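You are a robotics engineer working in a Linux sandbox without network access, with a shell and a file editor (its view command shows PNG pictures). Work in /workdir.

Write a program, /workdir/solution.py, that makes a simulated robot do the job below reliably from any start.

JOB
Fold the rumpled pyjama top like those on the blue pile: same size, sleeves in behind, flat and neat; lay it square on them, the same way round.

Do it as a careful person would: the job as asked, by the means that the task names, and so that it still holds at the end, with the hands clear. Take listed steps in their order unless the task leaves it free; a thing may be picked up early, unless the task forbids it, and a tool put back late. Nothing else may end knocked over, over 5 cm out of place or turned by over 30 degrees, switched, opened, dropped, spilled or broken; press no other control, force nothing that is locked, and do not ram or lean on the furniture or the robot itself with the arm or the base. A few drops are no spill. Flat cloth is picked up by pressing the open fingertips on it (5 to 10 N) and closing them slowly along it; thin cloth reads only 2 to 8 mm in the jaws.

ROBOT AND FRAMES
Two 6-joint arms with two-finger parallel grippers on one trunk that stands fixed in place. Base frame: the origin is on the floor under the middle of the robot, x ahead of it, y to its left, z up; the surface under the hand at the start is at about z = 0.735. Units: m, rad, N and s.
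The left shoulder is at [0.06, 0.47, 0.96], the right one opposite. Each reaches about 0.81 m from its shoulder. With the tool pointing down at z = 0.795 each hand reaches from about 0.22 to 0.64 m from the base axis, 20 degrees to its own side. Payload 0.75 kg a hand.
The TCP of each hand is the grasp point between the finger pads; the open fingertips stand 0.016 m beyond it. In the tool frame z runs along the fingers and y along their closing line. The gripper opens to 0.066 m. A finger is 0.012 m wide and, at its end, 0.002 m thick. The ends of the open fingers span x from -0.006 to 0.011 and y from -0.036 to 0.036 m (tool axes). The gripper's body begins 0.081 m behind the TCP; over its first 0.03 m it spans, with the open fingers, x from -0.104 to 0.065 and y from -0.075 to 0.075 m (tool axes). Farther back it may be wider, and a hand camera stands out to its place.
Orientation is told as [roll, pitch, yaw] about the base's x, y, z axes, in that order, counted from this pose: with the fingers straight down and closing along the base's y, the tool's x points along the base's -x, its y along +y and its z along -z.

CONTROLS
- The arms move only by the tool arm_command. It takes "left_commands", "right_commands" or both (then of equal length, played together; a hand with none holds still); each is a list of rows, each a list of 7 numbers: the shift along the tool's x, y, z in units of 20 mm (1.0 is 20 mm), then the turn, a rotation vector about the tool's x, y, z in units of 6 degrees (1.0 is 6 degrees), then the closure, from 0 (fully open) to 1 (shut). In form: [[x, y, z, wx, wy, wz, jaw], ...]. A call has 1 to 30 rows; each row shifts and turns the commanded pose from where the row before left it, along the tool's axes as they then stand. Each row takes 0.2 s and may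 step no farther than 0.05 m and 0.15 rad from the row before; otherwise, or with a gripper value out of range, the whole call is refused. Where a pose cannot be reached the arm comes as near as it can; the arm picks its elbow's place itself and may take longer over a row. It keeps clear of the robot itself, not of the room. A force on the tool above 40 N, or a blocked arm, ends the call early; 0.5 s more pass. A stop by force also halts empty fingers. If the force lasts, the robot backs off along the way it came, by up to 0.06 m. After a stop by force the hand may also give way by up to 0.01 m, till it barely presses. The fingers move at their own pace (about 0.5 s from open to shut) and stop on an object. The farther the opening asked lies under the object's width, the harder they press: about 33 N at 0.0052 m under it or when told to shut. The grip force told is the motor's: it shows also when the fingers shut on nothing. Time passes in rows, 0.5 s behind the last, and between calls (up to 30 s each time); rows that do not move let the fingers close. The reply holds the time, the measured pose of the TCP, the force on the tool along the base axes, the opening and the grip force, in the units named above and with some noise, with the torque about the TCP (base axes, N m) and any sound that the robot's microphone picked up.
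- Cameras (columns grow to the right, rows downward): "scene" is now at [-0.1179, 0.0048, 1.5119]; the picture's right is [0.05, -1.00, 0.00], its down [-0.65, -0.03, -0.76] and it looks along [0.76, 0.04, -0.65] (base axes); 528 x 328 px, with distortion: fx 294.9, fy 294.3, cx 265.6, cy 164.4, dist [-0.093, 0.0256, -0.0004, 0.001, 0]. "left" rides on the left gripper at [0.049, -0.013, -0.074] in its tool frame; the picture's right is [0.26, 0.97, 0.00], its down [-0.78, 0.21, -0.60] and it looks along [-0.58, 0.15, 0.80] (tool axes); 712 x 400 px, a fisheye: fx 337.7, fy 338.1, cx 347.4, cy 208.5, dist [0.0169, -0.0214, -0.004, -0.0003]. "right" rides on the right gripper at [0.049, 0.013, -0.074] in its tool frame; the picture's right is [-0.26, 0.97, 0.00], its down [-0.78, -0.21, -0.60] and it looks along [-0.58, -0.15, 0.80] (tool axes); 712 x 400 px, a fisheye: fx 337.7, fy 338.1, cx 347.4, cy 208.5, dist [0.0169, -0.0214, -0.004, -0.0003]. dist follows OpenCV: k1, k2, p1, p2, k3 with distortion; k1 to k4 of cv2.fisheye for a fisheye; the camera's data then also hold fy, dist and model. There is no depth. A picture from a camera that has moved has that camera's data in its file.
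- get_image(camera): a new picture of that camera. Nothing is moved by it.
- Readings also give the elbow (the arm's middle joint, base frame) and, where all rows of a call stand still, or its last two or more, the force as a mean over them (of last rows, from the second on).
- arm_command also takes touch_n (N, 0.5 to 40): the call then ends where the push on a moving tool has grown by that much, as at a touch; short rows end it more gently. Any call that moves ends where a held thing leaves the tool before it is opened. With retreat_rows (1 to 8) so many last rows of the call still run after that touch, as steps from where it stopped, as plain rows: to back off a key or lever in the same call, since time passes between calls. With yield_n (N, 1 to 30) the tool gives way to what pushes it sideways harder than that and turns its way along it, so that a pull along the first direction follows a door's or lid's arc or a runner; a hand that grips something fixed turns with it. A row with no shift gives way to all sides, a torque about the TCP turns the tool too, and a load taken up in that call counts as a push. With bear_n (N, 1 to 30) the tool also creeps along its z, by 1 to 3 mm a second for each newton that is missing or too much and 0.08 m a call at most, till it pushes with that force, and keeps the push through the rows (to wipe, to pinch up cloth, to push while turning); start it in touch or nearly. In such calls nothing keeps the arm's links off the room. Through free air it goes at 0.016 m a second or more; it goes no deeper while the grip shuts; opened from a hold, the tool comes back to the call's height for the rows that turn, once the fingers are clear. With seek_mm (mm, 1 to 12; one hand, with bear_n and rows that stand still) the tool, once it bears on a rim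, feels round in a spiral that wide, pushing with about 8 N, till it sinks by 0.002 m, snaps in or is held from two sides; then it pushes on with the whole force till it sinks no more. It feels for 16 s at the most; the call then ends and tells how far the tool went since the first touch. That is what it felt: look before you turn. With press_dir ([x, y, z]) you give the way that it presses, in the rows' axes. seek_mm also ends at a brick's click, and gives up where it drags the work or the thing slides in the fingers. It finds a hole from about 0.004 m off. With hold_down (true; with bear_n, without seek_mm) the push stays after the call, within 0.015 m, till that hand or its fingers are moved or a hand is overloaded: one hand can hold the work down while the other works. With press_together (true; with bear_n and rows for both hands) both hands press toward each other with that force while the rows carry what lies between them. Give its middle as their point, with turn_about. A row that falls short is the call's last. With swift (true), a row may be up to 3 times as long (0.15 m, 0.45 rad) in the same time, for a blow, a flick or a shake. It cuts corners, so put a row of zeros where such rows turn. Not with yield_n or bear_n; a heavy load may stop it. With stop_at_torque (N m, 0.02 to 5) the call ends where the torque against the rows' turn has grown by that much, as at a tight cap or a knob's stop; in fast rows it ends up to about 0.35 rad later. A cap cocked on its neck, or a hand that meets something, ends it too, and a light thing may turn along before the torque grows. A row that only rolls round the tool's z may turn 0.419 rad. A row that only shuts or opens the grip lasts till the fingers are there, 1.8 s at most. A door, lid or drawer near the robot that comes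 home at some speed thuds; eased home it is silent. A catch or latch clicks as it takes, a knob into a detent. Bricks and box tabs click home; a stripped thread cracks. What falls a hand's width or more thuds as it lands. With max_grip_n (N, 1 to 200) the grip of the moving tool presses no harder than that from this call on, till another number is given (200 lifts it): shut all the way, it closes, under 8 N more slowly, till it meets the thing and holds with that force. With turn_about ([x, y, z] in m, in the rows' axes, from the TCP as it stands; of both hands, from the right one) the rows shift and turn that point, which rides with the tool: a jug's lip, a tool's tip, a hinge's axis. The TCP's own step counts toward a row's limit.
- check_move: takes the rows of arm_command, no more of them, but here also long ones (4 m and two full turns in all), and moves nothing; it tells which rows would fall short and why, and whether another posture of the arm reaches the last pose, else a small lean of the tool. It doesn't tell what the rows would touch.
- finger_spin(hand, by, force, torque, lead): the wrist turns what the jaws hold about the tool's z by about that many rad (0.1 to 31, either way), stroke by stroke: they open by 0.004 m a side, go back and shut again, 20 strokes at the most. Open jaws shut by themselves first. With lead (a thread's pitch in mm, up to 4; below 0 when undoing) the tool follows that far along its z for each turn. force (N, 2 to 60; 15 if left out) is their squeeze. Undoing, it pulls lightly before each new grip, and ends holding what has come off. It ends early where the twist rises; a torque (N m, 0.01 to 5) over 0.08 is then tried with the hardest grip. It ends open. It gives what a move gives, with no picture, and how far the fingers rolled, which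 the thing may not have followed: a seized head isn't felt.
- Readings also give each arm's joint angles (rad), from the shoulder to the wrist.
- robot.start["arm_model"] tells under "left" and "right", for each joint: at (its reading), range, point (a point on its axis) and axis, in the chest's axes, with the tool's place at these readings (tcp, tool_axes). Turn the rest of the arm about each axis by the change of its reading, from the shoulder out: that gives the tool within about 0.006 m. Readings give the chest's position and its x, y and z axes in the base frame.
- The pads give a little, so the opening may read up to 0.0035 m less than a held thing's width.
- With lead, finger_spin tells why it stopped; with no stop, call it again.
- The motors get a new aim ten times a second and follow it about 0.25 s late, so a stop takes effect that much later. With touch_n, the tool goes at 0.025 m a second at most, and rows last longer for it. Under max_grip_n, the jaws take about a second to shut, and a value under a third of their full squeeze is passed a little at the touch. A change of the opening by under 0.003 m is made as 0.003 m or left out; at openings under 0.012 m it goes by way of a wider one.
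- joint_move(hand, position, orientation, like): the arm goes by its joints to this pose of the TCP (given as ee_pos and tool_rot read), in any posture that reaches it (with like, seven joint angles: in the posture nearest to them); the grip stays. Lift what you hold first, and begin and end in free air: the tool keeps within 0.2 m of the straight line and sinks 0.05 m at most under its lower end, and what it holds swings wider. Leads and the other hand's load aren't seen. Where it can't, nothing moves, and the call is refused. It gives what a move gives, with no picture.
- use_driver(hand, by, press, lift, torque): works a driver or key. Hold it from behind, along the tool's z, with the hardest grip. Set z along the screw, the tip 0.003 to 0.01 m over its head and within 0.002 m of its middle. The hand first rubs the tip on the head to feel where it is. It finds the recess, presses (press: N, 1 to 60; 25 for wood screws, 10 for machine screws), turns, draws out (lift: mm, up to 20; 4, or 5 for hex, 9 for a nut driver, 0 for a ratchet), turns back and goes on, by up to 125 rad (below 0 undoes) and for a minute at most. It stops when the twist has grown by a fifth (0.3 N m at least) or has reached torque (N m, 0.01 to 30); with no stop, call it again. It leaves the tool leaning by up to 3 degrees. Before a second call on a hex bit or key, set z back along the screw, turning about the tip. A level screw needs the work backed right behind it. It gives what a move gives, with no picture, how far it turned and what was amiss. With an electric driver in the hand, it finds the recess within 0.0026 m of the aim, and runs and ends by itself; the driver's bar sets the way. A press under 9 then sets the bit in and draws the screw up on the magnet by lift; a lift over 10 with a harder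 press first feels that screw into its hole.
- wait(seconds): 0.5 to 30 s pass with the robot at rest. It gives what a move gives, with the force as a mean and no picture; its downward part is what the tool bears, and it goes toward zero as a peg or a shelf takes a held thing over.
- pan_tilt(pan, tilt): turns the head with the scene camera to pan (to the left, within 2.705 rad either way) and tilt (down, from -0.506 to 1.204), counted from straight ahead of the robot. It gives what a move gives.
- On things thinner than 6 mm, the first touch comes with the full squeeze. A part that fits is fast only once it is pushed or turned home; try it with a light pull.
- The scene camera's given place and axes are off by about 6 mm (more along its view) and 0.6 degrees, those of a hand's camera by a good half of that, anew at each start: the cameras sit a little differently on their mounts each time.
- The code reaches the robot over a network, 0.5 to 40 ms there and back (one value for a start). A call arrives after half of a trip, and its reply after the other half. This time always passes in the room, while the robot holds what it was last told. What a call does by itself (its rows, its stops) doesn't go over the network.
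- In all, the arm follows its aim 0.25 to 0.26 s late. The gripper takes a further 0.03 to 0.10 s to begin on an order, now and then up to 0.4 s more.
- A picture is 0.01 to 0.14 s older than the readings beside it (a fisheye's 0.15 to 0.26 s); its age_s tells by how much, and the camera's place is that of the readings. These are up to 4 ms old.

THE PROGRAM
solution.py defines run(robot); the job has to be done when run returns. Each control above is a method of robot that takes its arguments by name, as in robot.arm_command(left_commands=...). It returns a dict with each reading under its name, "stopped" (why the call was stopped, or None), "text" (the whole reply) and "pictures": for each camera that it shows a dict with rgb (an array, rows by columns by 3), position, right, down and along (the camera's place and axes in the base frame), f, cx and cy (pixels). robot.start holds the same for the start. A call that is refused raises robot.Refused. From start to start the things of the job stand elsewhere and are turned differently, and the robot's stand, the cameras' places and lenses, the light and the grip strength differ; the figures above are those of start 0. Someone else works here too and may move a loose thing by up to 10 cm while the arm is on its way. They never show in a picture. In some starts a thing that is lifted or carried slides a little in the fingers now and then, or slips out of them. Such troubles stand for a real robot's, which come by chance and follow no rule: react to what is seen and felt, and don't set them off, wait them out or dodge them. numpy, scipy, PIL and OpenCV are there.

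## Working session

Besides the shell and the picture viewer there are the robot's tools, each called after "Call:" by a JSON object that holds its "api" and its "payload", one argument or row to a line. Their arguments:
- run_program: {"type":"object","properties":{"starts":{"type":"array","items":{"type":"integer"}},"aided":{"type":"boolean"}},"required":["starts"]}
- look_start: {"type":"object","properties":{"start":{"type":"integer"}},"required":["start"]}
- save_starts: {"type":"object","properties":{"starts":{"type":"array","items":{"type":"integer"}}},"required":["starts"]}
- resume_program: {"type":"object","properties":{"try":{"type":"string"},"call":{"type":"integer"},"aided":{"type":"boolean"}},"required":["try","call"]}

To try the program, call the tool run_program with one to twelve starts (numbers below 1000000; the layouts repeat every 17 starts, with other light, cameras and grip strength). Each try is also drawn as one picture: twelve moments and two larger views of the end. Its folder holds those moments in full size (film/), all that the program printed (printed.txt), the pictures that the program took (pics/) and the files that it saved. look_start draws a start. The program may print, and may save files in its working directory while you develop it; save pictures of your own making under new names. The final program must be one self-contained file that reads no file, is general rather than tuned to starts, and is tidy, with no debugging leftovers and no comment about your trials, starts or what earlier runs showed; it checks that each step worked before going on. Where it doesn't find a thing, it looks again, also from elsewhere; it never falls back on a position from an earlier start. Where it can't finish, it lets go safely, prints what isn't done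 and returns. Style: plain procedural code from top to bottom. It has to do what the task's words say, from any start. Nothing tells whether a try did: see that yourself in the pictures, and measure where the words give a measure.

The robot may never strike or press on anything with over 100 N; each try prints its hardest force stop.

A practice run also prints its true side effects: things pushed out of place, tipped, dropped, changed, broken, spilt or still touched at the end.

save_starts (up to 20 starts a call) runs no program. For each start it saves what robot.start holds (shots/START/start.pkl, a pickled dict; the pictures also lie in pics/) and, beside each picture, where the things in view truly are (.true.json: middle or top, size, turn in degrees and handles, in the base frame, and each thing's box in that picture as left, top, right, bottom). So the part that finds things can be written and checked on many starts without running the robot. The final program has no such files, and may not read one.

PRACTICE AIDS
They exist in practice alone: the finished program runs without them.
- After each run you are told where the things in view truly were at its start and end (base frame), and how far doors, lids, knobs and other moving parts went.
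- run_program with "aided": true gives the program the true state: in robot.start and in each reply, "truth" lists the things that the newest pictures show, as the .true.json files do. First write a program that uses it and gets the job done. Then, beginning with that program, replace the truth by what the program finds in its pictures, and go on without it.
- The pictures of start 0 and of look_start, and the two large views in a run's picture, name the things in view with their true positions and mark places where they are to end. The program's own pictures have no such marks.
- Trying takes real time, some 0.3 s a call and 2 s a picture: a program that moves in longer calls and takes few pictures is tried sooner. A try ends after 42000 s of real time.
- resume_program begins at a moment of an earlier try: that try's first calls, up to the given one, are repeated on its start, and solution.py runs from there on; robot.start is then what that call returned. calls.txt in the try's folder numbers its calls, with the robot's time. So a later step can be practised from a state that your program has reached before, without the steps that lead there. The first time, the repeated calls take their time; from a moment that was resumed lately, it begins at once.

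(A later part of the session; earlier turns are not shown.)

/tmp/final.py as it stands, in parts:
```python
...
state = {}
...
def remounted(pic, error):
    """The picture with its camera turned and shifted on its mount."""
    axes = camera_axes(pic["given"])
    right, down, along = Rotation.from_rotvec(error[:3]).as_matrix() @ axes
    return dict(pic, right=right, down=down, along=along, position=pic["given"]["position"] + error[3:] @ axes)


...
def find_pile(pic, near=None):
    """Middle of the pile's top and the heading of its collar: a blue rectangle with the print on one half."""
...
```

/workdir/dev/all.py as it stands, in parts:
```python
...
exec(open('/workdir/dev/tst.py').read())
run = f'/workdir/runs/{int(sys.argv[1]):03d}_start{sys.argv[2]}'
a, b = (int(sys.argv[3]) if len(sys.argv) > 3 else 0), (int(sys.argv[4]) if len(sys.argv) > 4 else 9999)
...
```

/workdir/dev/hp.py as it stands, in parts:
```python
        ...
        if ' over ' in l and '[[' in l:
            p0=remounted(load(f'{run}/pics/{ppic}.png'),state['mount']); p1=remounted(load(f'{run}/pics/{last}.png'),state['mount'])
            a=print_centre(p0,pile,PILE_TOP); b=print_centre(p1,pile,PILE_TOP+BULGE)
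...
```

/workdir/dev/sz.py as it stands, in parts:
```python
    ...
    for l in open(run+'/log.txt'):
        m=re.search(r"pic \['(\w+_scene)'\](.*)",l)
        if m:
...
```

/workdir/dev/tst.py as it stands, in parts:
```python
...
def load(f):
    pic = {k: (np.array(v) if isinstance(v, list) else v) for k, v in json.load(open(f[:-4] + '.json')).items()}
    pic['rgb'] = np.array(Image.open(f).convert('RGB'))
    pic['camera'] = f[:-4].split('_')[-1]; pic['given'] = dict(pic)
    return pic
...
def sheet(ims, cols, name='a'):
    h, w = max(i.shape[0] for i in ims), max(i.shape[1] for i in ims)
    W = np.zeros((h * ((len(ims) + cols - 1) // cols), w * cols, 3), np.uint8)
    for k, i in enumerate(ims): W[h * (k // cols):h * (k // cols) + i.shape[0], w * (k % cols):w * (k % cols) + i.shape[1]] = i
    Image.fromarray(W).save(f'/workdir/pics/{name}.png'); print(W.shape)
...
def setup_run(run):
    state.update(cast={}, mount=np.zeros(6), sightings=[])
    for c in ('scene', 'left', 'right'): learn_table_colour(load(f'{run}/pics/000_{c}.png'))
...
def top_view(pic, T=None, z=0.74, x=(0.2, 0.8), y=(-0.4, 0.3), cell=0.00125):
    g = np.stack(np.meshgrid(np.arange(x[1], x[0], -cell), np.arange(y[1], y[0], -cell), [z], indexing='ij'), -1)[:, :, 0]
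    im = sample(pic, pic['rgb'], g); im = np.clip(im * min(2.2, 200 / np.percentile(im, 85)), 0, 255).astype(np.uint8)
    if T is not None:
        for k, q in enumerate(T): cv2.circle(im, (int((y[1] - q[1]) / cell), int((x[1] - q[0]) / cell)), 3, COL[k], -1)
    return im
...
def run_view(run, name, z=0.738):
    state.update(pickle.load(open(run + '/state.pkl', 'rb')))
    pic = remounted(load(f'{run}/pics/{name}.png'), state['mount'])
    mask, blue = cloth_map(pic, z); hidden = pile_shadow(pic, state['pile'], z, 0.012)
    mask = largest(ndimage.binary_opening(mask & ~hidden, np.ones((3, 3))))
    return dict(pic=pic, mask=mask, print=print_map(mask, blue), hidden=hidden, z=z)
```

View /workdir/runs/051_start179/film.png

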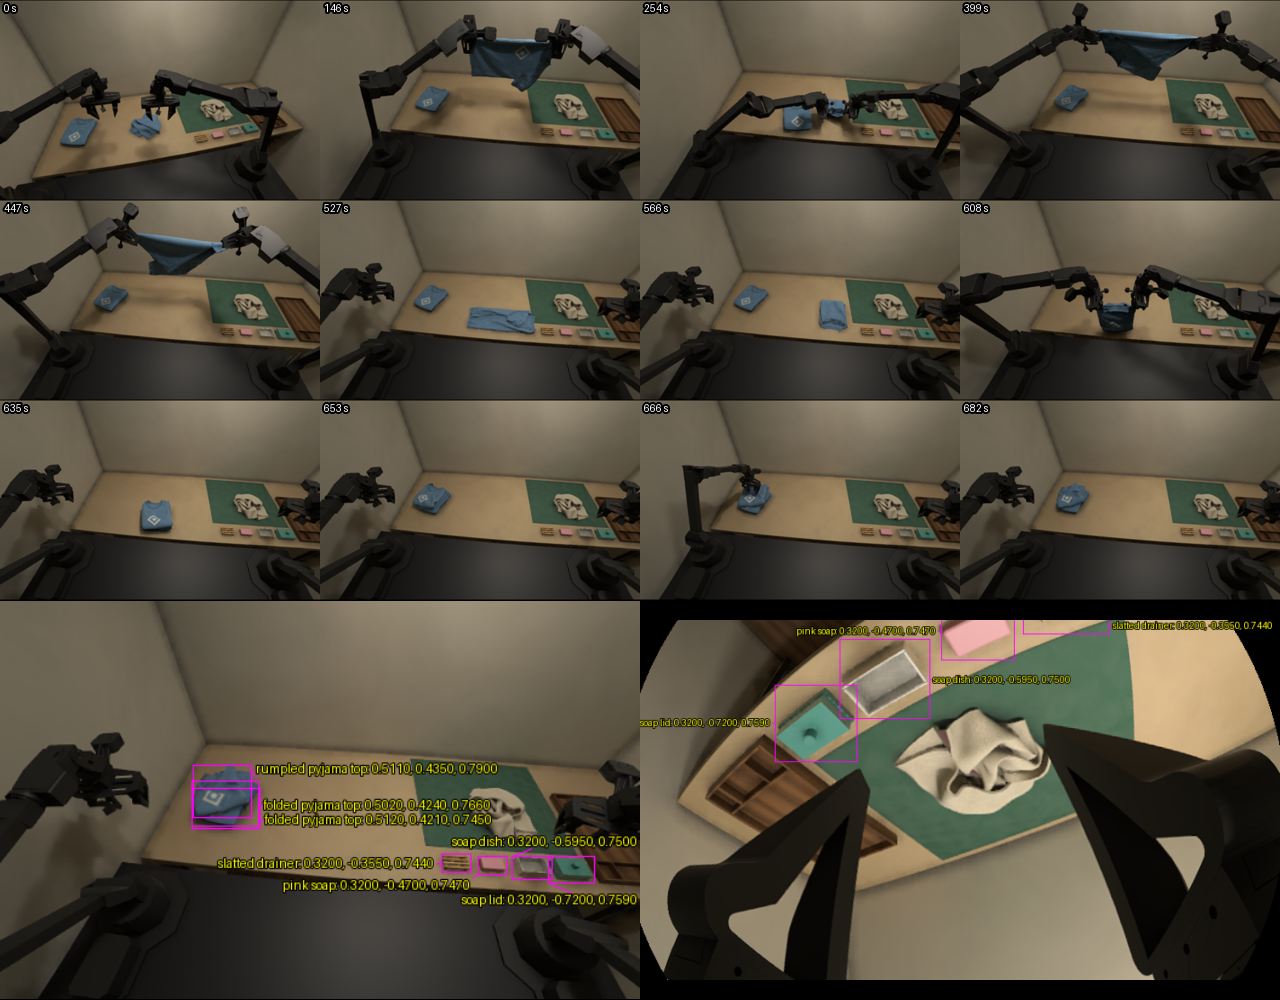

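```bash
cd /workdir/dev; tail -45 ../runs/051_start179/log.txt | cut -c1-200 | grep "#"; cat > en.py <<'EOF'
# en.py RUN [START] : last scene pictures around the pile
from tst import *
ims=[]
for run in sorted(glob.glob(f'/workdir/runs/{int(sys.argv[1]):03d}_start'+(sys.argv[2] if len(sys.argv)>2 else '*'))):
    setup_run(run); state.update(stacked=True,pile=None)
    fs=sorted(glob.glob(run+'/pics/*_scene.png'))
    c=find_pile(load(fs[-1]))['centre']
    for f in fs[-(int(sys.argv[3]) if len(sys.argv)>3 else 1):]:
        im=top_view(load(f),None,0.79,(c[0]-0.18,c[0]+0.18),(c[1]-0.18,c[1]+0.18),0.001).copy(); cv2.putText(im,run[-3:]+' '+f[-13:-10],(3,12),0,0.45,(200,0,0)); ims.append(im)
sheet(ims,4)
EOF
python3 en.py 51 179 8; cp ../pics/a.png ../pics/b.png; python3 en.py 51
```

```text
 637.4  6727   #402 pic ['426_left']
 640.1  6729   #403 11  l[0.24  0.499 1.029] e[-0. -1. -1.] F[ 9. -0.  2.] w65.5 q4=-0.0 r[ 0.238 -0.5    1.029] e[-2.  0. -1.] F[ 2. -0.  3.] w65.5 q4=-0.0
 640.1  6729   #404 pic ['428_scene'] pile
 640.1  6729   #405 pic ['429_scene'] pile
 643.7  6734   #406 13  l[0.395 0.099 0.82 ] e[4. 3. 2.] F[ 2. -1.  5.] w65.5 q4=0.0
 643.7  6735   #407 pic ['431_scene'] pile
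 649.6  6863   #408 26  l[0.527 0.443 0.8  ] e[  4. -12. -18.] F[-14.  -7.  17.] w66.1 q4=0.0
 650.9  6884   #409 4  l[0.529 0.456 0.902] e[ 6.  1. -8.] F[ 0.  0. -6.] w65.5 q4=0.0
 653.3  6891   #410 9  l[0.243 0.5   1.02 ] e[  4.   0. -10.] F[10.  0.  4.] w65.5 q4=0.0 r[ 0.24  -0.499  1.028] e[ 0.  1. -2.] F[-7.  3. -6.] w65.5 q4=-0.0
 653.3  6891   #411 pic ['435_scene'] pile
 656.1  6896   #412 10  l[0.511 0.455 0.816] e[-3. -0. -2.] F[2. 0. 4.] w65.5 q4=0.0
 656.1  6897   #413 pic ['437_scene'] pile
 659.3  6959   #414 13  l[0.522 0.436 0.8  ] e[ -1.  10. -18.] F[-13.   7.  18.] w64.8 q4=-0.0
 660.6  6982   #415 4  l[0.524 0.424 0.902] e[ 1. -2. -7.] F[ 0. -0. -7.] w65.5 q4=0.0
 662.8  6985   #416 8  l[0.239 0.5   1.022] e[-1.  0. -8.] F[9. 0. 4.] w65.5 q4=0.0 r[ 0.239 -0.5    1.032] e[-1. -0.  2.] F[ 3.  2. -0.] w65.5 q4=0.0
 662.8  6986   #417 pic ['441_scene'] pile
 665.9  6990   #418 11  l[0.525 0.418 0.817] e[ 0.  0. -1.] F[2. 0. 4.] w65.5 q4=-0.0
 665.9  6991   #419 pic ['443_scene'] pile
 668.9  7049   #420 12  l[0.519 0.446 0.799] e[  5. -11. -19.] F[11. -7. 15.] w65.5 q4=0.0
 670.3  7065   #421 4  l[0.52  0.454 0.906] e[ 6. -2. -3.] F[ 1. -2. -6.] w65.5 q4=0.0
 672.4  7070   #422 8  l[0.243 0.5   1.028] e[ 3. -0. -2.] F[8. 0. 4.] w65.5 q4=-0.0 r[ 0.241 -0.5    1.03 ] e[ 1.  0. -0.] F[-2. -2.  5.] w65.5 q4=0.0
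 672.4  7070   #423 pic ['447_scene'] pile
 675.6  7074   #424 11  l[0.523 0.426 0.816] e[-2. -0. -2.] F[2. 1. 5.] w65.5 q4=0.0
 675.6  7075   #425 pic ['449_scene'] pile
 678.6  7124   #426 12  l[0.514 0.439 0.799] e[  2. -16. -18.] F[10. -9. 14.] w66.1 q4=0.0
 679.9  7146   #427 4  l[0.513 0.454 0.907] e[ 2. -2. -2.] F[ 0. -0. -7.] w65.5 q4=-0.0
 682.1  7152   #428 8  l[0.239 0.499 1.025] e[-1. -1. -5.] F[9. 0. 3.] w65.5 q4=-0.0 r[ 0.241 -0.499  1.03 ] e[ 1.  1. -0.] F[-6.  1. -6.] w65.5 q4=0.0
 682.1  7152   #429 pic ['453_scene'] pile
(722, 1440, 3)
(1083, 1440, 3)
```

View /workdir/pics/b.png

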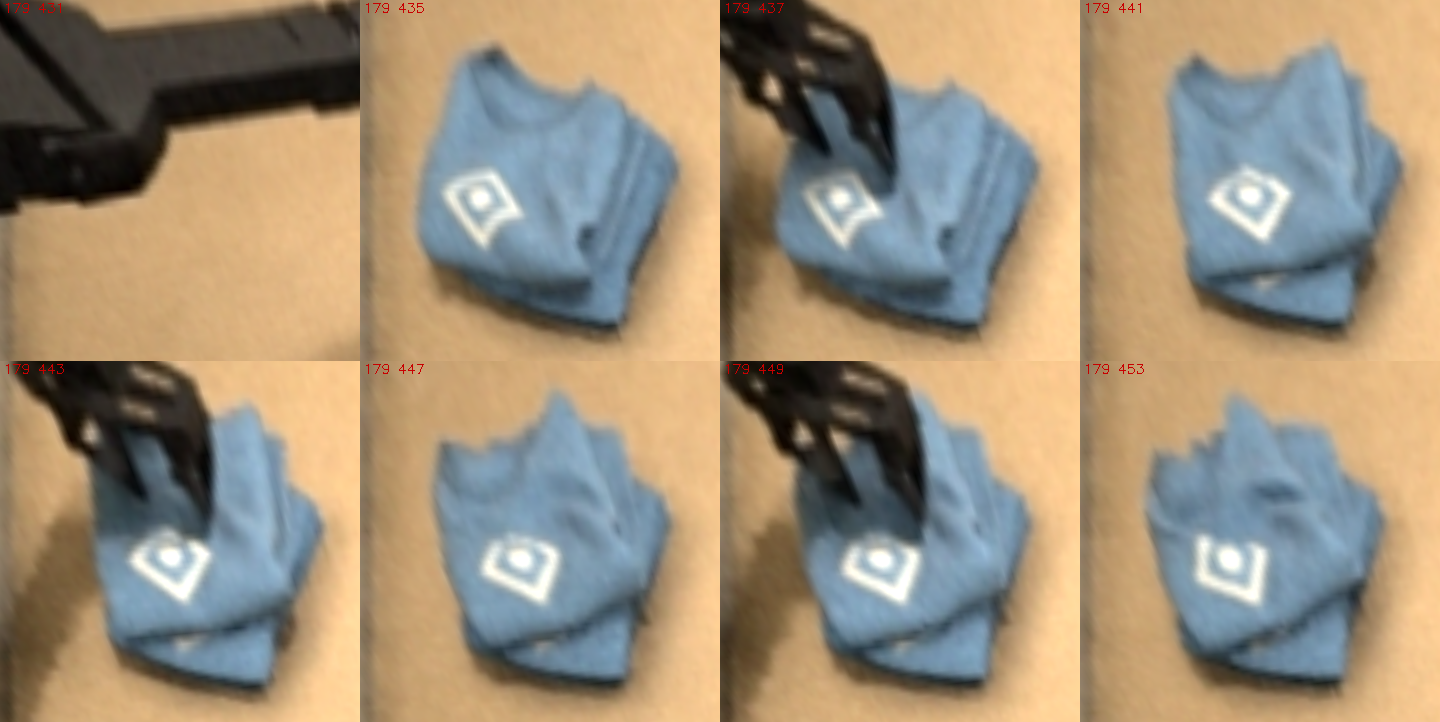

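View /workdir/pics/a.png

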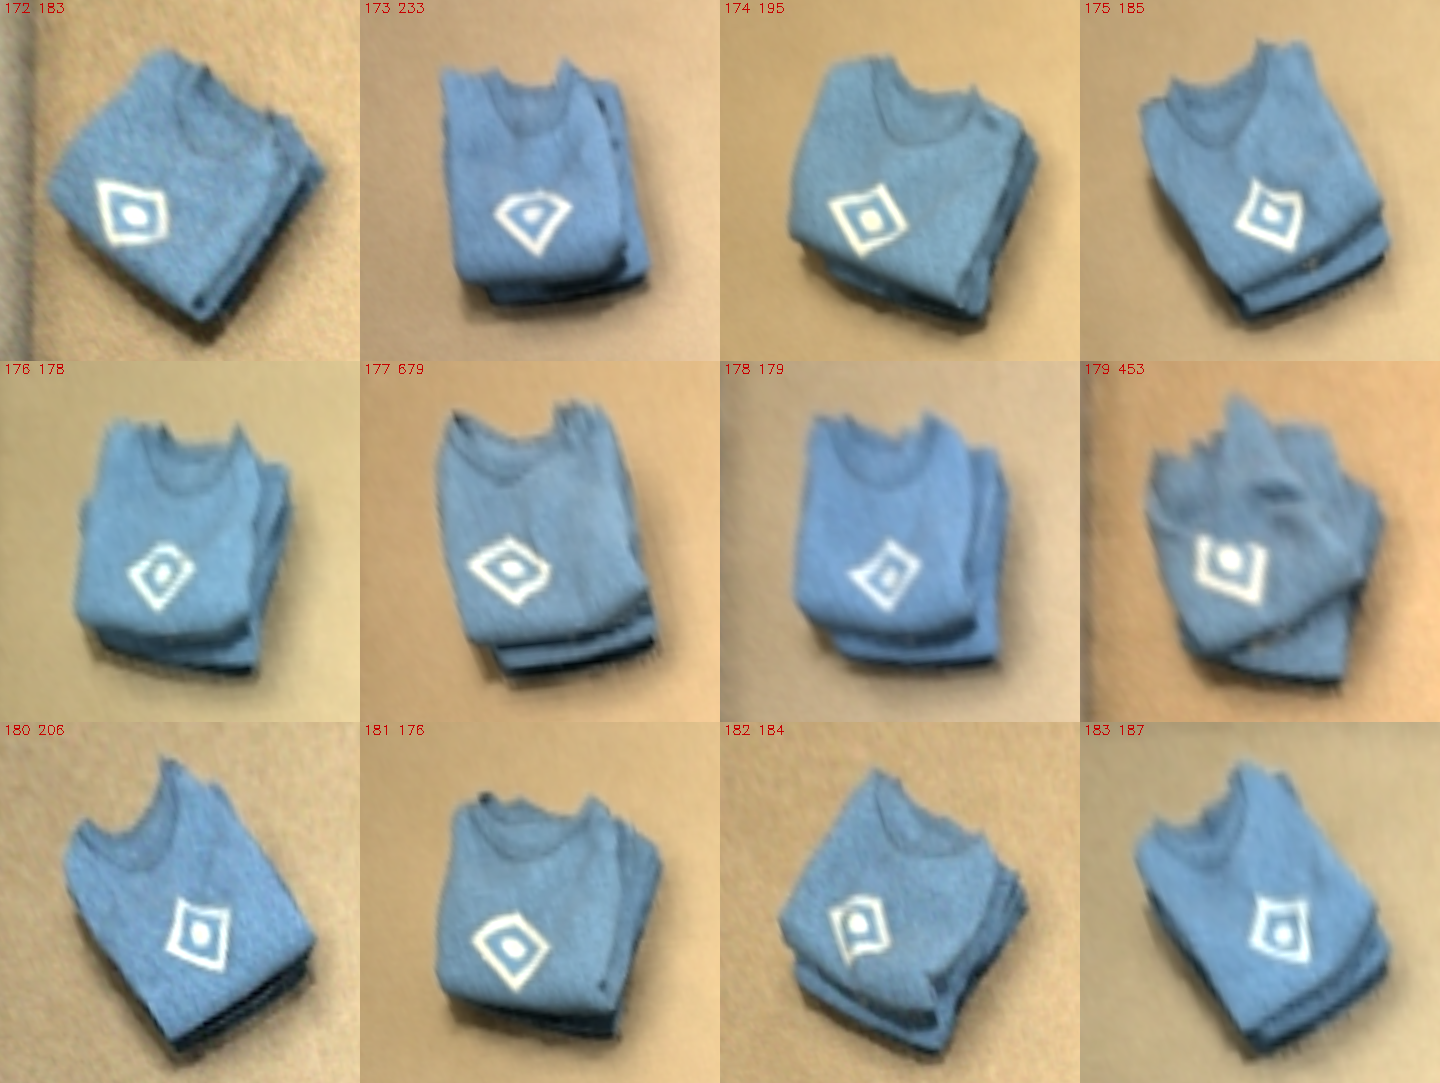

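```bash
cd /workdir/dev; grep -v -E "^ *[0-9.]+ +[0-9]+   #" ../runs/051_start177/log.txt | grep -E "< (spread|pick_heap|shake_out|lay_out|draw_over|turn_over|fold_side|fold_hem|lift_packet|slide|take_lowest|find_packet)| fit | widths | beside | hanging " | sed -E 's/\(\{pic.*\) ->/->/; s/ mount .*//' | cut -c1-220
```

```text
  13.0   160 < pick_heap () -> left
  26.8   520 < take_lowest (left) -> 0.222
  67.6  1302 < take_lowest (right) -> 0.440
  71.6  1385 hanging 0.32058597 0.1905293
  71.6  1385 < shake_out (left, False) -> 0.495
  73.9  1432 hanging 0.3344883 0.22593752
  83.2  1604 < lay_out (0.495) -> right
  83.2  1605 fit 0.49 [ 0.523 -0.123] -44 [1.015 1.01 ] hem-1:0.0 hem1:0.0 nec-1:1.0 nec1:1.0 sho-1:1.0 sho1:1.0 sid-1:0.0 sid1:0.8 sle-1:0.2 sle1:1.0 lane [-0.22   0.312]
 103.2  1934 < draw_over (0.378, 0.355, 0.035) -> True
 103.2  1934 < spread () -> True
 106.2  1937 fit 0.71 [ 0.381 -0.235] -101 [1.003 0.965] hem-1:1.0 hem1:1.0 nec-1:1.0 nec1:1.0 sho-1:1.0 sho1:1.0 sid-1:0.7 sid1:0.9 sle1:0.5 lane [-0.22   0.311]
 106.2  1937 beside [0.079 0.173] -0.005999999999999964
 132.7  2304 < draw_over (0.360, 0.315, 0.018) -> True
 132.7  2304 < turn_over ({pic:<pic>, mask:<(380, 581)>, print:<(380, 581)>, hidden:<(380, 581)>, z:0.738}, {nape:[ 0.381 -0.235], angle:-1.754, scale:[1.003 0.965], score:0.7 -> True
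 136.3  2308 fit 0.56 [ 0.402 -0.249] -85 [0.985 0.958] hem-1:0.7 hem1:0.3 nec-1:1.0 nec1:1.0 sho-1:1.0 sho1:1.0 sid-1:1.0 sid1:0.3 sle1:0.4 lane [-0.218  0.314]
 136.3  2308 beside [0.08  0.163] -0.003999999999999962
 157.3  2583 < draw_over (0.360, 0.315, 0.018) -> True
 157.3  2583 < turn_over ({pic:<pic>, mask:<(380, 581)>, print:<(380, 581)>, hidden:<(380, 581)>, z:0.738}, {nape:[ 0.402 -0.249], angle:-1.487, scale:[0.985 0.958], score:0.5 -> True
 160.9  2587 fit 0.41 [ 0.41  -0.224] -84 [0.989 0.954] hem-1:1.0 hem1:0.6 nec-1:1.0 nec1:1.0 sho-1:1.0 sho1:0.4 sid-1:1.0 sid1:0.0 sle1:0.1 lane [-0.216  0.316]
 160.9  2587 beside [0.091 0.106] 0.0030000000000000443
 192.9  2950 < take_lowest (right) -> 0.510
 196.9  3003 hanging 0.37362307 0.34319922
 196.9  3003 < shake_out (right, right) -> 0.495
 199.2  3030 hanging 0.38570118 0.3444551
 209.0  3190 < lay_out (0.495) -> right
 209.0  3192 fit 0.35 [ 0.444 -0.065] -41 [1.017 1.03 ] hem-1:0.0 hem1:0.0 nec-1:1.0 nec1:1.0 sho-1:1.0 sho1:1.0 sid-1:0.0 sid1:0.3 sle-1:0.0 sle1:1.0 lane [-0.216  0.317]
 229.2  3532 < draw_over (0.378, 0.355, 0.035) -> True
 229.2  3532 < spread () -> True
 232.2  3563 fit 0.46 [ 0.393 -0.213] -88 [1.004 1.001] hem-1:0.0 hem1:0.0 nec-1:1.0 nec1:1.0 sho-1:1.0 sho1:1.0 sid-1:0.4 sid1:0.1 sle1:1.0 lane [-0.218  0.315]
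 232.2  3563 beside [0.084 0.187] 4.163336342344337e-17
 269.7  3867 < take_lowest (right) -> 0.502
 273.9  3902 hanging 0.41719532 0.29623634
 273.9  3902 < shake_out (right, right) -> 0.495
 276.2  3926 hanging 0.44087112 0.30818164
 285.7  4019 < lay_out (0.495) -> right
 285.7  4020 fit 0.51 [ 0.507 -0.11 ] -47 [1.016 1.003] hem-1:0.0 hem1:0.5 nec-1:1.0 nec1:1.0 sho-1:1.0 sho1:1.0 sid-1:0.0 sid1:0.9 sle-1:0.2 sle1:0.9 lane [-0.218  0.315]
 305.3  4195 < draw_over (0.378, 0.355, 0.035) -> True
 305.3  4195 < spread () -> True
 308.3  4199 fit 0.64 [ 0.383 -0.217] -99 [0.987 0.956] hem-1:1.0 hem1:0.8 nec-1:0.9 nec1:1.0 sho-1:1.0 sho1:1.0 sid-1:0.7 sid1:0.8 sle1:0.5 lane [-0.218  0.314]
 308.3  4199 beside [0.079 0.172] -0.005999999999999964
 330.2  4343 < draw_over (0.360, 0.315, 0.018) -> True
 330.2  4343 < turn_over ({pic:<pic>, mask:<(380, 581)>, print:<(380, 581)>, hidden:<(380, 581)>, z:0.738}, {nape:[ 0.383 -0.217], angle:-1.721, scale:[0.987 0.956], score:0.6 -> True
 333.8  4347 fit 0.69 [ 0.4   -0.248] -84 [0.981 0.976] hem-1:0.4 hem1:1.0 nec-1:1.0 nec1:0.9 sho-1:1.0 sho1:1.0 sid-1:1.0 sid1:1.0 sle1:0.3 lane [-0.218  0.316]
 333.8  4347 beside [0.079 0.161] -0.005999999999999964
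 354.4  4492 < draw_over (0.363, 0.315, 0.018) -> True
 354.4  4492 < turn_over ({pic:<pic>, mask:<(380, 581)>, print:<(380, 581)>, hidden:<(380, 581)>, z:0.738}, {nape:[ 0.4   -0.248], angle:-1.467, scale:[0.981 0.976], score:0.6 -> True
 358.0  4496 fit 0.69 [ 0.389 -0.236] -84 [0.981 0.999] hem-1:0.9 hem1:0.8 nec-1:1.0 nec1:1.0 sho-1:1.0 sho1:0.7 sid-1:1.0 sid1:0.9 sle1:0.3 lane [-0.216  0.318]
 358.0  4496 beside [0.08  0.146] 4.163336342344337e-17
 378.1  4645 < draw_over (0.368, 0.315, 0.018) -> True
 378.1  4645 < turn_over ({pic:<pic>, mask:<(380, 581)>, print:<(380, 581)>, hidden:<(380, 581)>, z:0.738}, {nape:[ 0.389 -0.236], angle:-1.472, scale:[0.981 0.999], score:0.6 -> True
 381.9  4649 fit 0.70 [ 0.388 -0.225] -85 [0.981 0.971] hem-1:1.0 hem1:1.0 nec-1:1.0 nec1:0.7 sho-1:1.0 sho1:0.7 sid-1:1.0 sid1:1.0 sle1:0.4 lane [-0.218  0.321]
 381.9  4649 beside [0.07  0.163] -0.00199999999999996
 403.5  4798 < draw_over (0.360, 0.315, 0.018) -> True
 403.5  4798 < turn_over ({pic:<pic>, mask:<(380, 581)>, print:<(380, 581)>, hidden:<(380, 581)>, z:0.738}, {nape:[ 0.388 -0.225], angle:-1.488, scale:[0.981 0.971], score:0.7 -> True
 407.1  4803 fit 0.70 [ 0.38  -0.241] -86 [1.012 0.985] hem-1:1.0 hem1:1.0 nec-1:0.4 nec1:1.0 sho-1:0.5 sho1:0.8 sid-1:1.0 sid1:1.0 sle1:0.3 lane [-0.216  0.323]
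 407.1  4803 beside [0.124 0.101] 0.04300000000000008
 442.4  5005 < take_lowest (right) -> 0.470
 446.6  5039 hanging 0.32162502 0.3062793
 446.6  5039 < shake_out (right, right) -> 0.495
 448.9  5056 hanging 0.32219338 0.31546876
 458.4  5113 < lay_out (0.495) -> left
 469.8  5198 hanging 0.39875197 0.3050625
 480.3  5267 < lay_out (0.457) -> right
 480.3  5268 fit 0.42 [ 0.483 -0.081] -40 [1.018 0.966] hem-1:0.0 hem1:0.0 nec-1:0.8 nec1:0.9 sho-1:1.0 sho1:1.0 sid-1:0.0 sid1:0.6 sle-1:0.2 sle1:1.0 lane [-0.216  0.323]
 504.4  5481 < draw_over (0.378, 0.355, 0.035) -> True
 504.4  5481 < spread () -> True
 507.4  5493 fit 0.48 [ 0.385 -0.222] -92 [1.014 0.986] hem-1:0.0 hem1:0.4 nec-1:1.0 nec1:1.0 sho-1:1.0 sho1:1.0 sid-1:0.3 sid1:0.8 sle1:1.0 lane [-0.216  0.321]
 507.4  5493 beside [0.099 0.197] -0.002999999999999961
 557.8  5813 < take_lowest (right) -> None
 565.8  5886 < shake_out (right, right) -> None
 565.8  5886 < spread () -> False
 580.6  6006 < pick_heap () -> left
 594.0  6263 < take_lowest (left) -> 0.262
 609.2  6419 < take_lowest (right) -> 0.441
 613.2  6462 hanging 0.31268945 0.14786719
 613.2  6462 < shake_out (left, False) -> 0.495
 615.5  6485 hanging 0.32133204 0.19406642
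 625.2  6573 < lay_out (0.495) -> right
 625.2  6574 fit 0.26 [ 0.54  -0.091] -43 [0.996 0.995] hem-1:0.0 hem1:0.6 nec-1:0.1 nec1:1.0 sho-1:0.0 sho1:0.2 sid-1:0.2 sid1:0.9 sle-1:0.4 sle1:0.0 lane [-0.216  0.322]
 625.2  6577 fit 0.25 [ 0.542 -0.085] -41 [1.005 0.985] hem-1:0.0 hem1:0.6 nec-1:0.2 nec1:0.7 sho-1:0.0 sho1:0.1 sid-1:0.2 sid1:0.9 sle-1:0.5 sle1:0.0 lane [-0.216  0.322]
 627.9  6598 < spread () -> False
 657.0  6773 < take_lowest (right) -> 0.495
 661.2  6817 hanging 0.31837112 0.23689063
 661.2  6817 < shake_out (right, right) -> 0.495
 663.5  6843 hanging 0.3312012 0.25834963
 673.3  6941 < lay_out (0.495) -> right
 673.3  6942 fit 0.51 [ 0.503 -0.059] -35 [1.015 0.96 ] hem-1:0.0 hem1:0.0 nec-1:0.9 nec1:1.0 sho-1:1.0 sho1:1.0 sid-1:0.0 sid1:0.5 sle-1:0.9 sle1:1.0 lane [-0.216  0.322]
 698.6  7184 < draw_over (0.378, 0.355, 0.035) -> True
 698.6  7184 < spread () -> True
 701.6  7196 fit 0.65 [ 0.386 -0.235] -89 [1.018 1.007] hem-1:1.0 hem1:0.9 nec-1:0.0 nec1:1.0 sho-1:1.0 sho1:1.0 sid-1:0.5 sid1:1.0 sle1:1.0 lane [-0.218  0.321]
 701.6  7196 beside [0.083 0.217] -0.009999999999999967
 721.6  7339 < draw_over (0.377, 0.315, 0.018) -> True
 721.6  7339 < turn_over ({pic:<pic>, mask:<(380, 581)>, print:<(380, 581)>, hidden:<(380, 581)>, z:0.738}, {nape:[ 0.386 -0.235], angle:-1.557, scale:[1.018 1.007], score:0.6 -> True
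 725.2  7345 fit 0.98 [ 0.388 -0.235] -85 [1.019 1.03 ] hem-1:1.0 hem1:1.0 nec-1:1.0 nec1:1.0 sho-1:1.0 sho1:1.0 sid-1:1.0 sid1:1.0 sle1:1.0 lane [-0.218  0.323]
 725.2  7345 beside [0.09  0.193] 0.0010000000000000425
 745.2  7472 < draw_over (0.389, 0.315, 0.018) -> True
 745.2  7472 < turn_over ({pic:<pic>, mask:<(380, 581)>, print:<(380, 581)>, hidden:<(380, 581)>, z:0.738}, {nape:[ 0.388 -0.235], angle:-1.487, scale:[1.019 1.03 ], score:0.9 -> True
 748.8  7475 fit 0.62 [ 0.386 -0.247] -84 [0.984 1.026] hem-1:0.6 hem1:0.7 nec-1:1.0 nec1:1.0 sho-1:1.0 sho1:1.0 sid-1:1.0 sid1:0.2 sle1:0.9 lane [-0.218  0.324]
 748.8  7475 beside [0.08 0.19] -0.006999999999999965
 769.2  7605 < draw_over (0.360, 0.315, 0.018) -> True
 769.2  7605 < turn_over ({pic:<pic>, mask:<(380, 581)>, print:<(380, 581)>, hidden:<(380, 581)>, z:0.738}, {nape:[ 0.386 -0.247], angle:-1.474, scale:[0.984 1.026], score:0.6 -> True
 772.8  7609 fit 0.53 [ 0.397 -0.246] -84 [0.992 1.027] hem-1:0.9 hem1:0.6 nec-1:1.0 nec1:1.0 sho-1:1.0 sho1:0.0 sid-1:1.0 sid1:0.1 sle1:0.1 lane [-0.218  0.324]
 772.8  7609 beside [0.077 0.114] -0.007999999999999965
 799.6  7780 < take_lowest (right) -> 0.504
 803.8  7816 hanging 0.3912168 0.2808418
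 803.8  7816 < shake_out (right, right) -> 0.495
 806.1  7835 hanging 0.39649025 0.26237503
 815.8  7912 < lay_out (0.495) -> right
 815.8  7913 fit 0.44 [ 0.49  -0.093] -42 [0.997 0.948] hem-1:0.0 hem1:0.0 nec-1:0.5 nec1:1.0 sho-1:0.9 sho1:1.0 sid-1:0.0 sid1:0.7 sle-1:0.7 sle1:0.8 lane [-0.218  0.324]
 835.6  8062 < draw_over (0.378, 0.355, 0.035) -> True
 835.6  8062 < spread () -> True
 838.7  8068 fit 0.60 [ 0.377 -0.229] -97 [1.016 0.983] hem-1:1.0 hem1:0.9 nec-1:0.9 nec1:1.0 sho-1:1.0 sho1:1.0 sid-1:0.2 sid1:1.0 sle1:0.7 lane [-0.218  0.324]
 838.7  8069 beside [0.094 0.185] -0.005999999999999964
 858.9  8197 < draw_over (0.366, 0.315, 0.018) -> True
 858.9  8197 < turn_over ({pic:<pic>, mask:<(380, 581)>, print:<(380, 581)>, hidden:<(380, 581)>, z:0.738}, {nape:[ 0.377 -0.229], angle:-1.699, scale:[1.016 0.983], score:0.5 -> True
 862.5  8201 fit 0.77 [ 0.389 -0.239] -85 [1.    0.994] hem-1:0.9 hem1:1.0 nec-1:1.0 nec1:1.0 sho-1:1.0 sho1:1.0 sid-1:1.0 sid1:0.9 sle1:0.4 lane [-0.218  0.325]
 862.5  8201 beside [0.079 0.18 ] -0.002999999999999961
 881.0  8352 < fold_side ({pic:<pic>, mask:<(380, 581)>, print:<(380, 581)>, hidden:<(380, 581)>, z:0.738}, {nape:[ 0.389 -0.239], angle:-1.486, scale:[1.    0.994], score:0.7 -> True
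 885.3  8356 fit 0.85 [ 0.406 -0.238] -86 [1.018 1.006] hem-1:0.9 hem1:0.8 nec-1:1.0 nec1:0.7 sho-1:1.0 sho1:1.0 sid-1:1.0 sid1:0.9 lane [-0.218  0.325]
 885.3  8356 widths [0.18  0.18  0.179 0.171 0.152] [0.078 0.102]
 907.1  8565 < fold_hem_over ({pic:<pic>, mask:<(380, 581)>, print:<(380, 581)>, hidden:<(380, 581)>, z:0.738}, {nape:[ 0.406 -0.238], angle:-1.508, scale:[1.018 1.006], score:0.8 -> True
 910.7  8569 < find_packet (<(380, 581)>, -1.508) -> {centre:[0.387 0.03 ], angle:-1.717, size:[0.223 0.18 ], fill:0.976}
 922.4  8691 < slide (right, {centre:[0.387 0.03 ], angle:-1.717, size:[0.223 0.18 ], fill:0.976}, 0.745, {centre:[ 0.468 -0.135], angle:3.192}) -> {centre:[ 0.469 -0.138], angle:-3.095}
 925.3  8694 < find_packet (<(380, 581)>, -3.095) -> {centre:[ 0.477 -0.142], angle:-3.147, size:[0.227 0.184], fill:0.982}
 935.8  8712 < slide (left, {score:1.357, centre:[0.549 0.431], angle:0.099, size:[0.209 0.172]}, 0.777, {centre:[0.416 0.11 ], angle:0.000}) -> {centre:[0.414 0.105], angle:-0.071}
 938.8  8715 < find_packet (<(380, 581)>, -3.147) -> {centre:[ 0.477 -0.141], angle:-3.130, size:[0.227 0.185], fill:0.979}
 946.8  8726 < slide (left, {score:1.243, centre:[0.404 0.075], angle:-0.050, size:[0.214 0.178]}, 0.777, {centre:[0.416 0.11 ], angle:0.000}) -> {centre:[0.416 0.11 ], angle:0.017}
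 949.8  8729 < find_packet (<(380, 581)>, -3.130) -> {centre:[ 0.477 -0.142], angle:-3.147, size:[0.227 0.185], fill:0.981}
 967.5  8934 < lift_packet ({pic:<pic>, mask:<(380, 581)>, print:<(380, 581)>, hidden:<(380, 581)>, z:0.743}, {centre:[ 0.477 -0.142], angle:-3.147, size:[0.227 0.185], fill:0.9 -> {left:{spot:[ 0.447 -0.066], yaw:1.565,
1024.0  9556 < slide (left, {score:1.127, centre:[0.43  0.121], angle:-0.034, size:[0.229 0.185]}, 0.790, {score:1.357, centre:[0.549 0.431], angle:0.099, size:[0.209 0.17 -> {centre:[0.55  0.435], angle:0.178}
```

View /workdir/runs/051_start177/film.png

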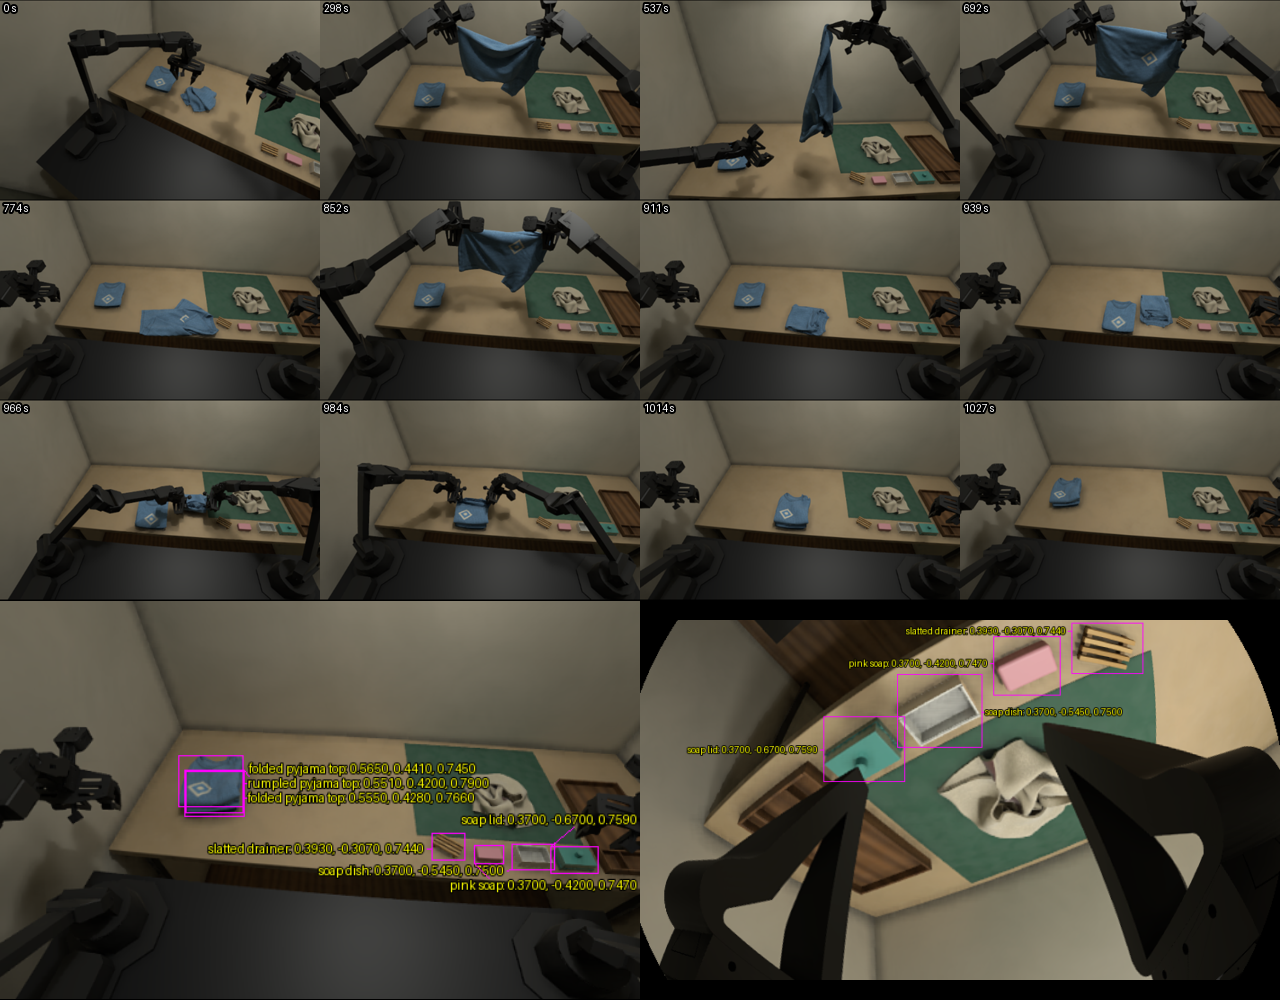

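```bash
cd /workdir/dev; cat > fs.py <<'EOF'
# fs.py RUN START : scene at each fit
from tst import *
run=f'/workdir/runs/{int(sys.argv[1]):03d}_start{sys.argv[2]}'; st=pickle.load(open(run+'/state.pkl','rb')); ims=[]
for l in open(run+'/log.txt'):
    m=re.search(r"pic \['(\w+_scene)'\]",l)
    if m: last=m.group(1)
    if re.search(r'\d fit ',l):
        im=top_view(remounted(load(f'{run}/pics/{last}.png'),st['mount']),None,0.74,(0.22,0.72),(-0.4,0.3),0.00175).copy(); cv2.putText(im,l.split()[0]+' '+l.split()[3]+' '+last[:3],(3,12),0,0.45,(200,0,0)); ims.append(im)
sheet(ims,5)
EOF
python3 fs.py 51 177
```

```text
(1430, 2000, 3)
```

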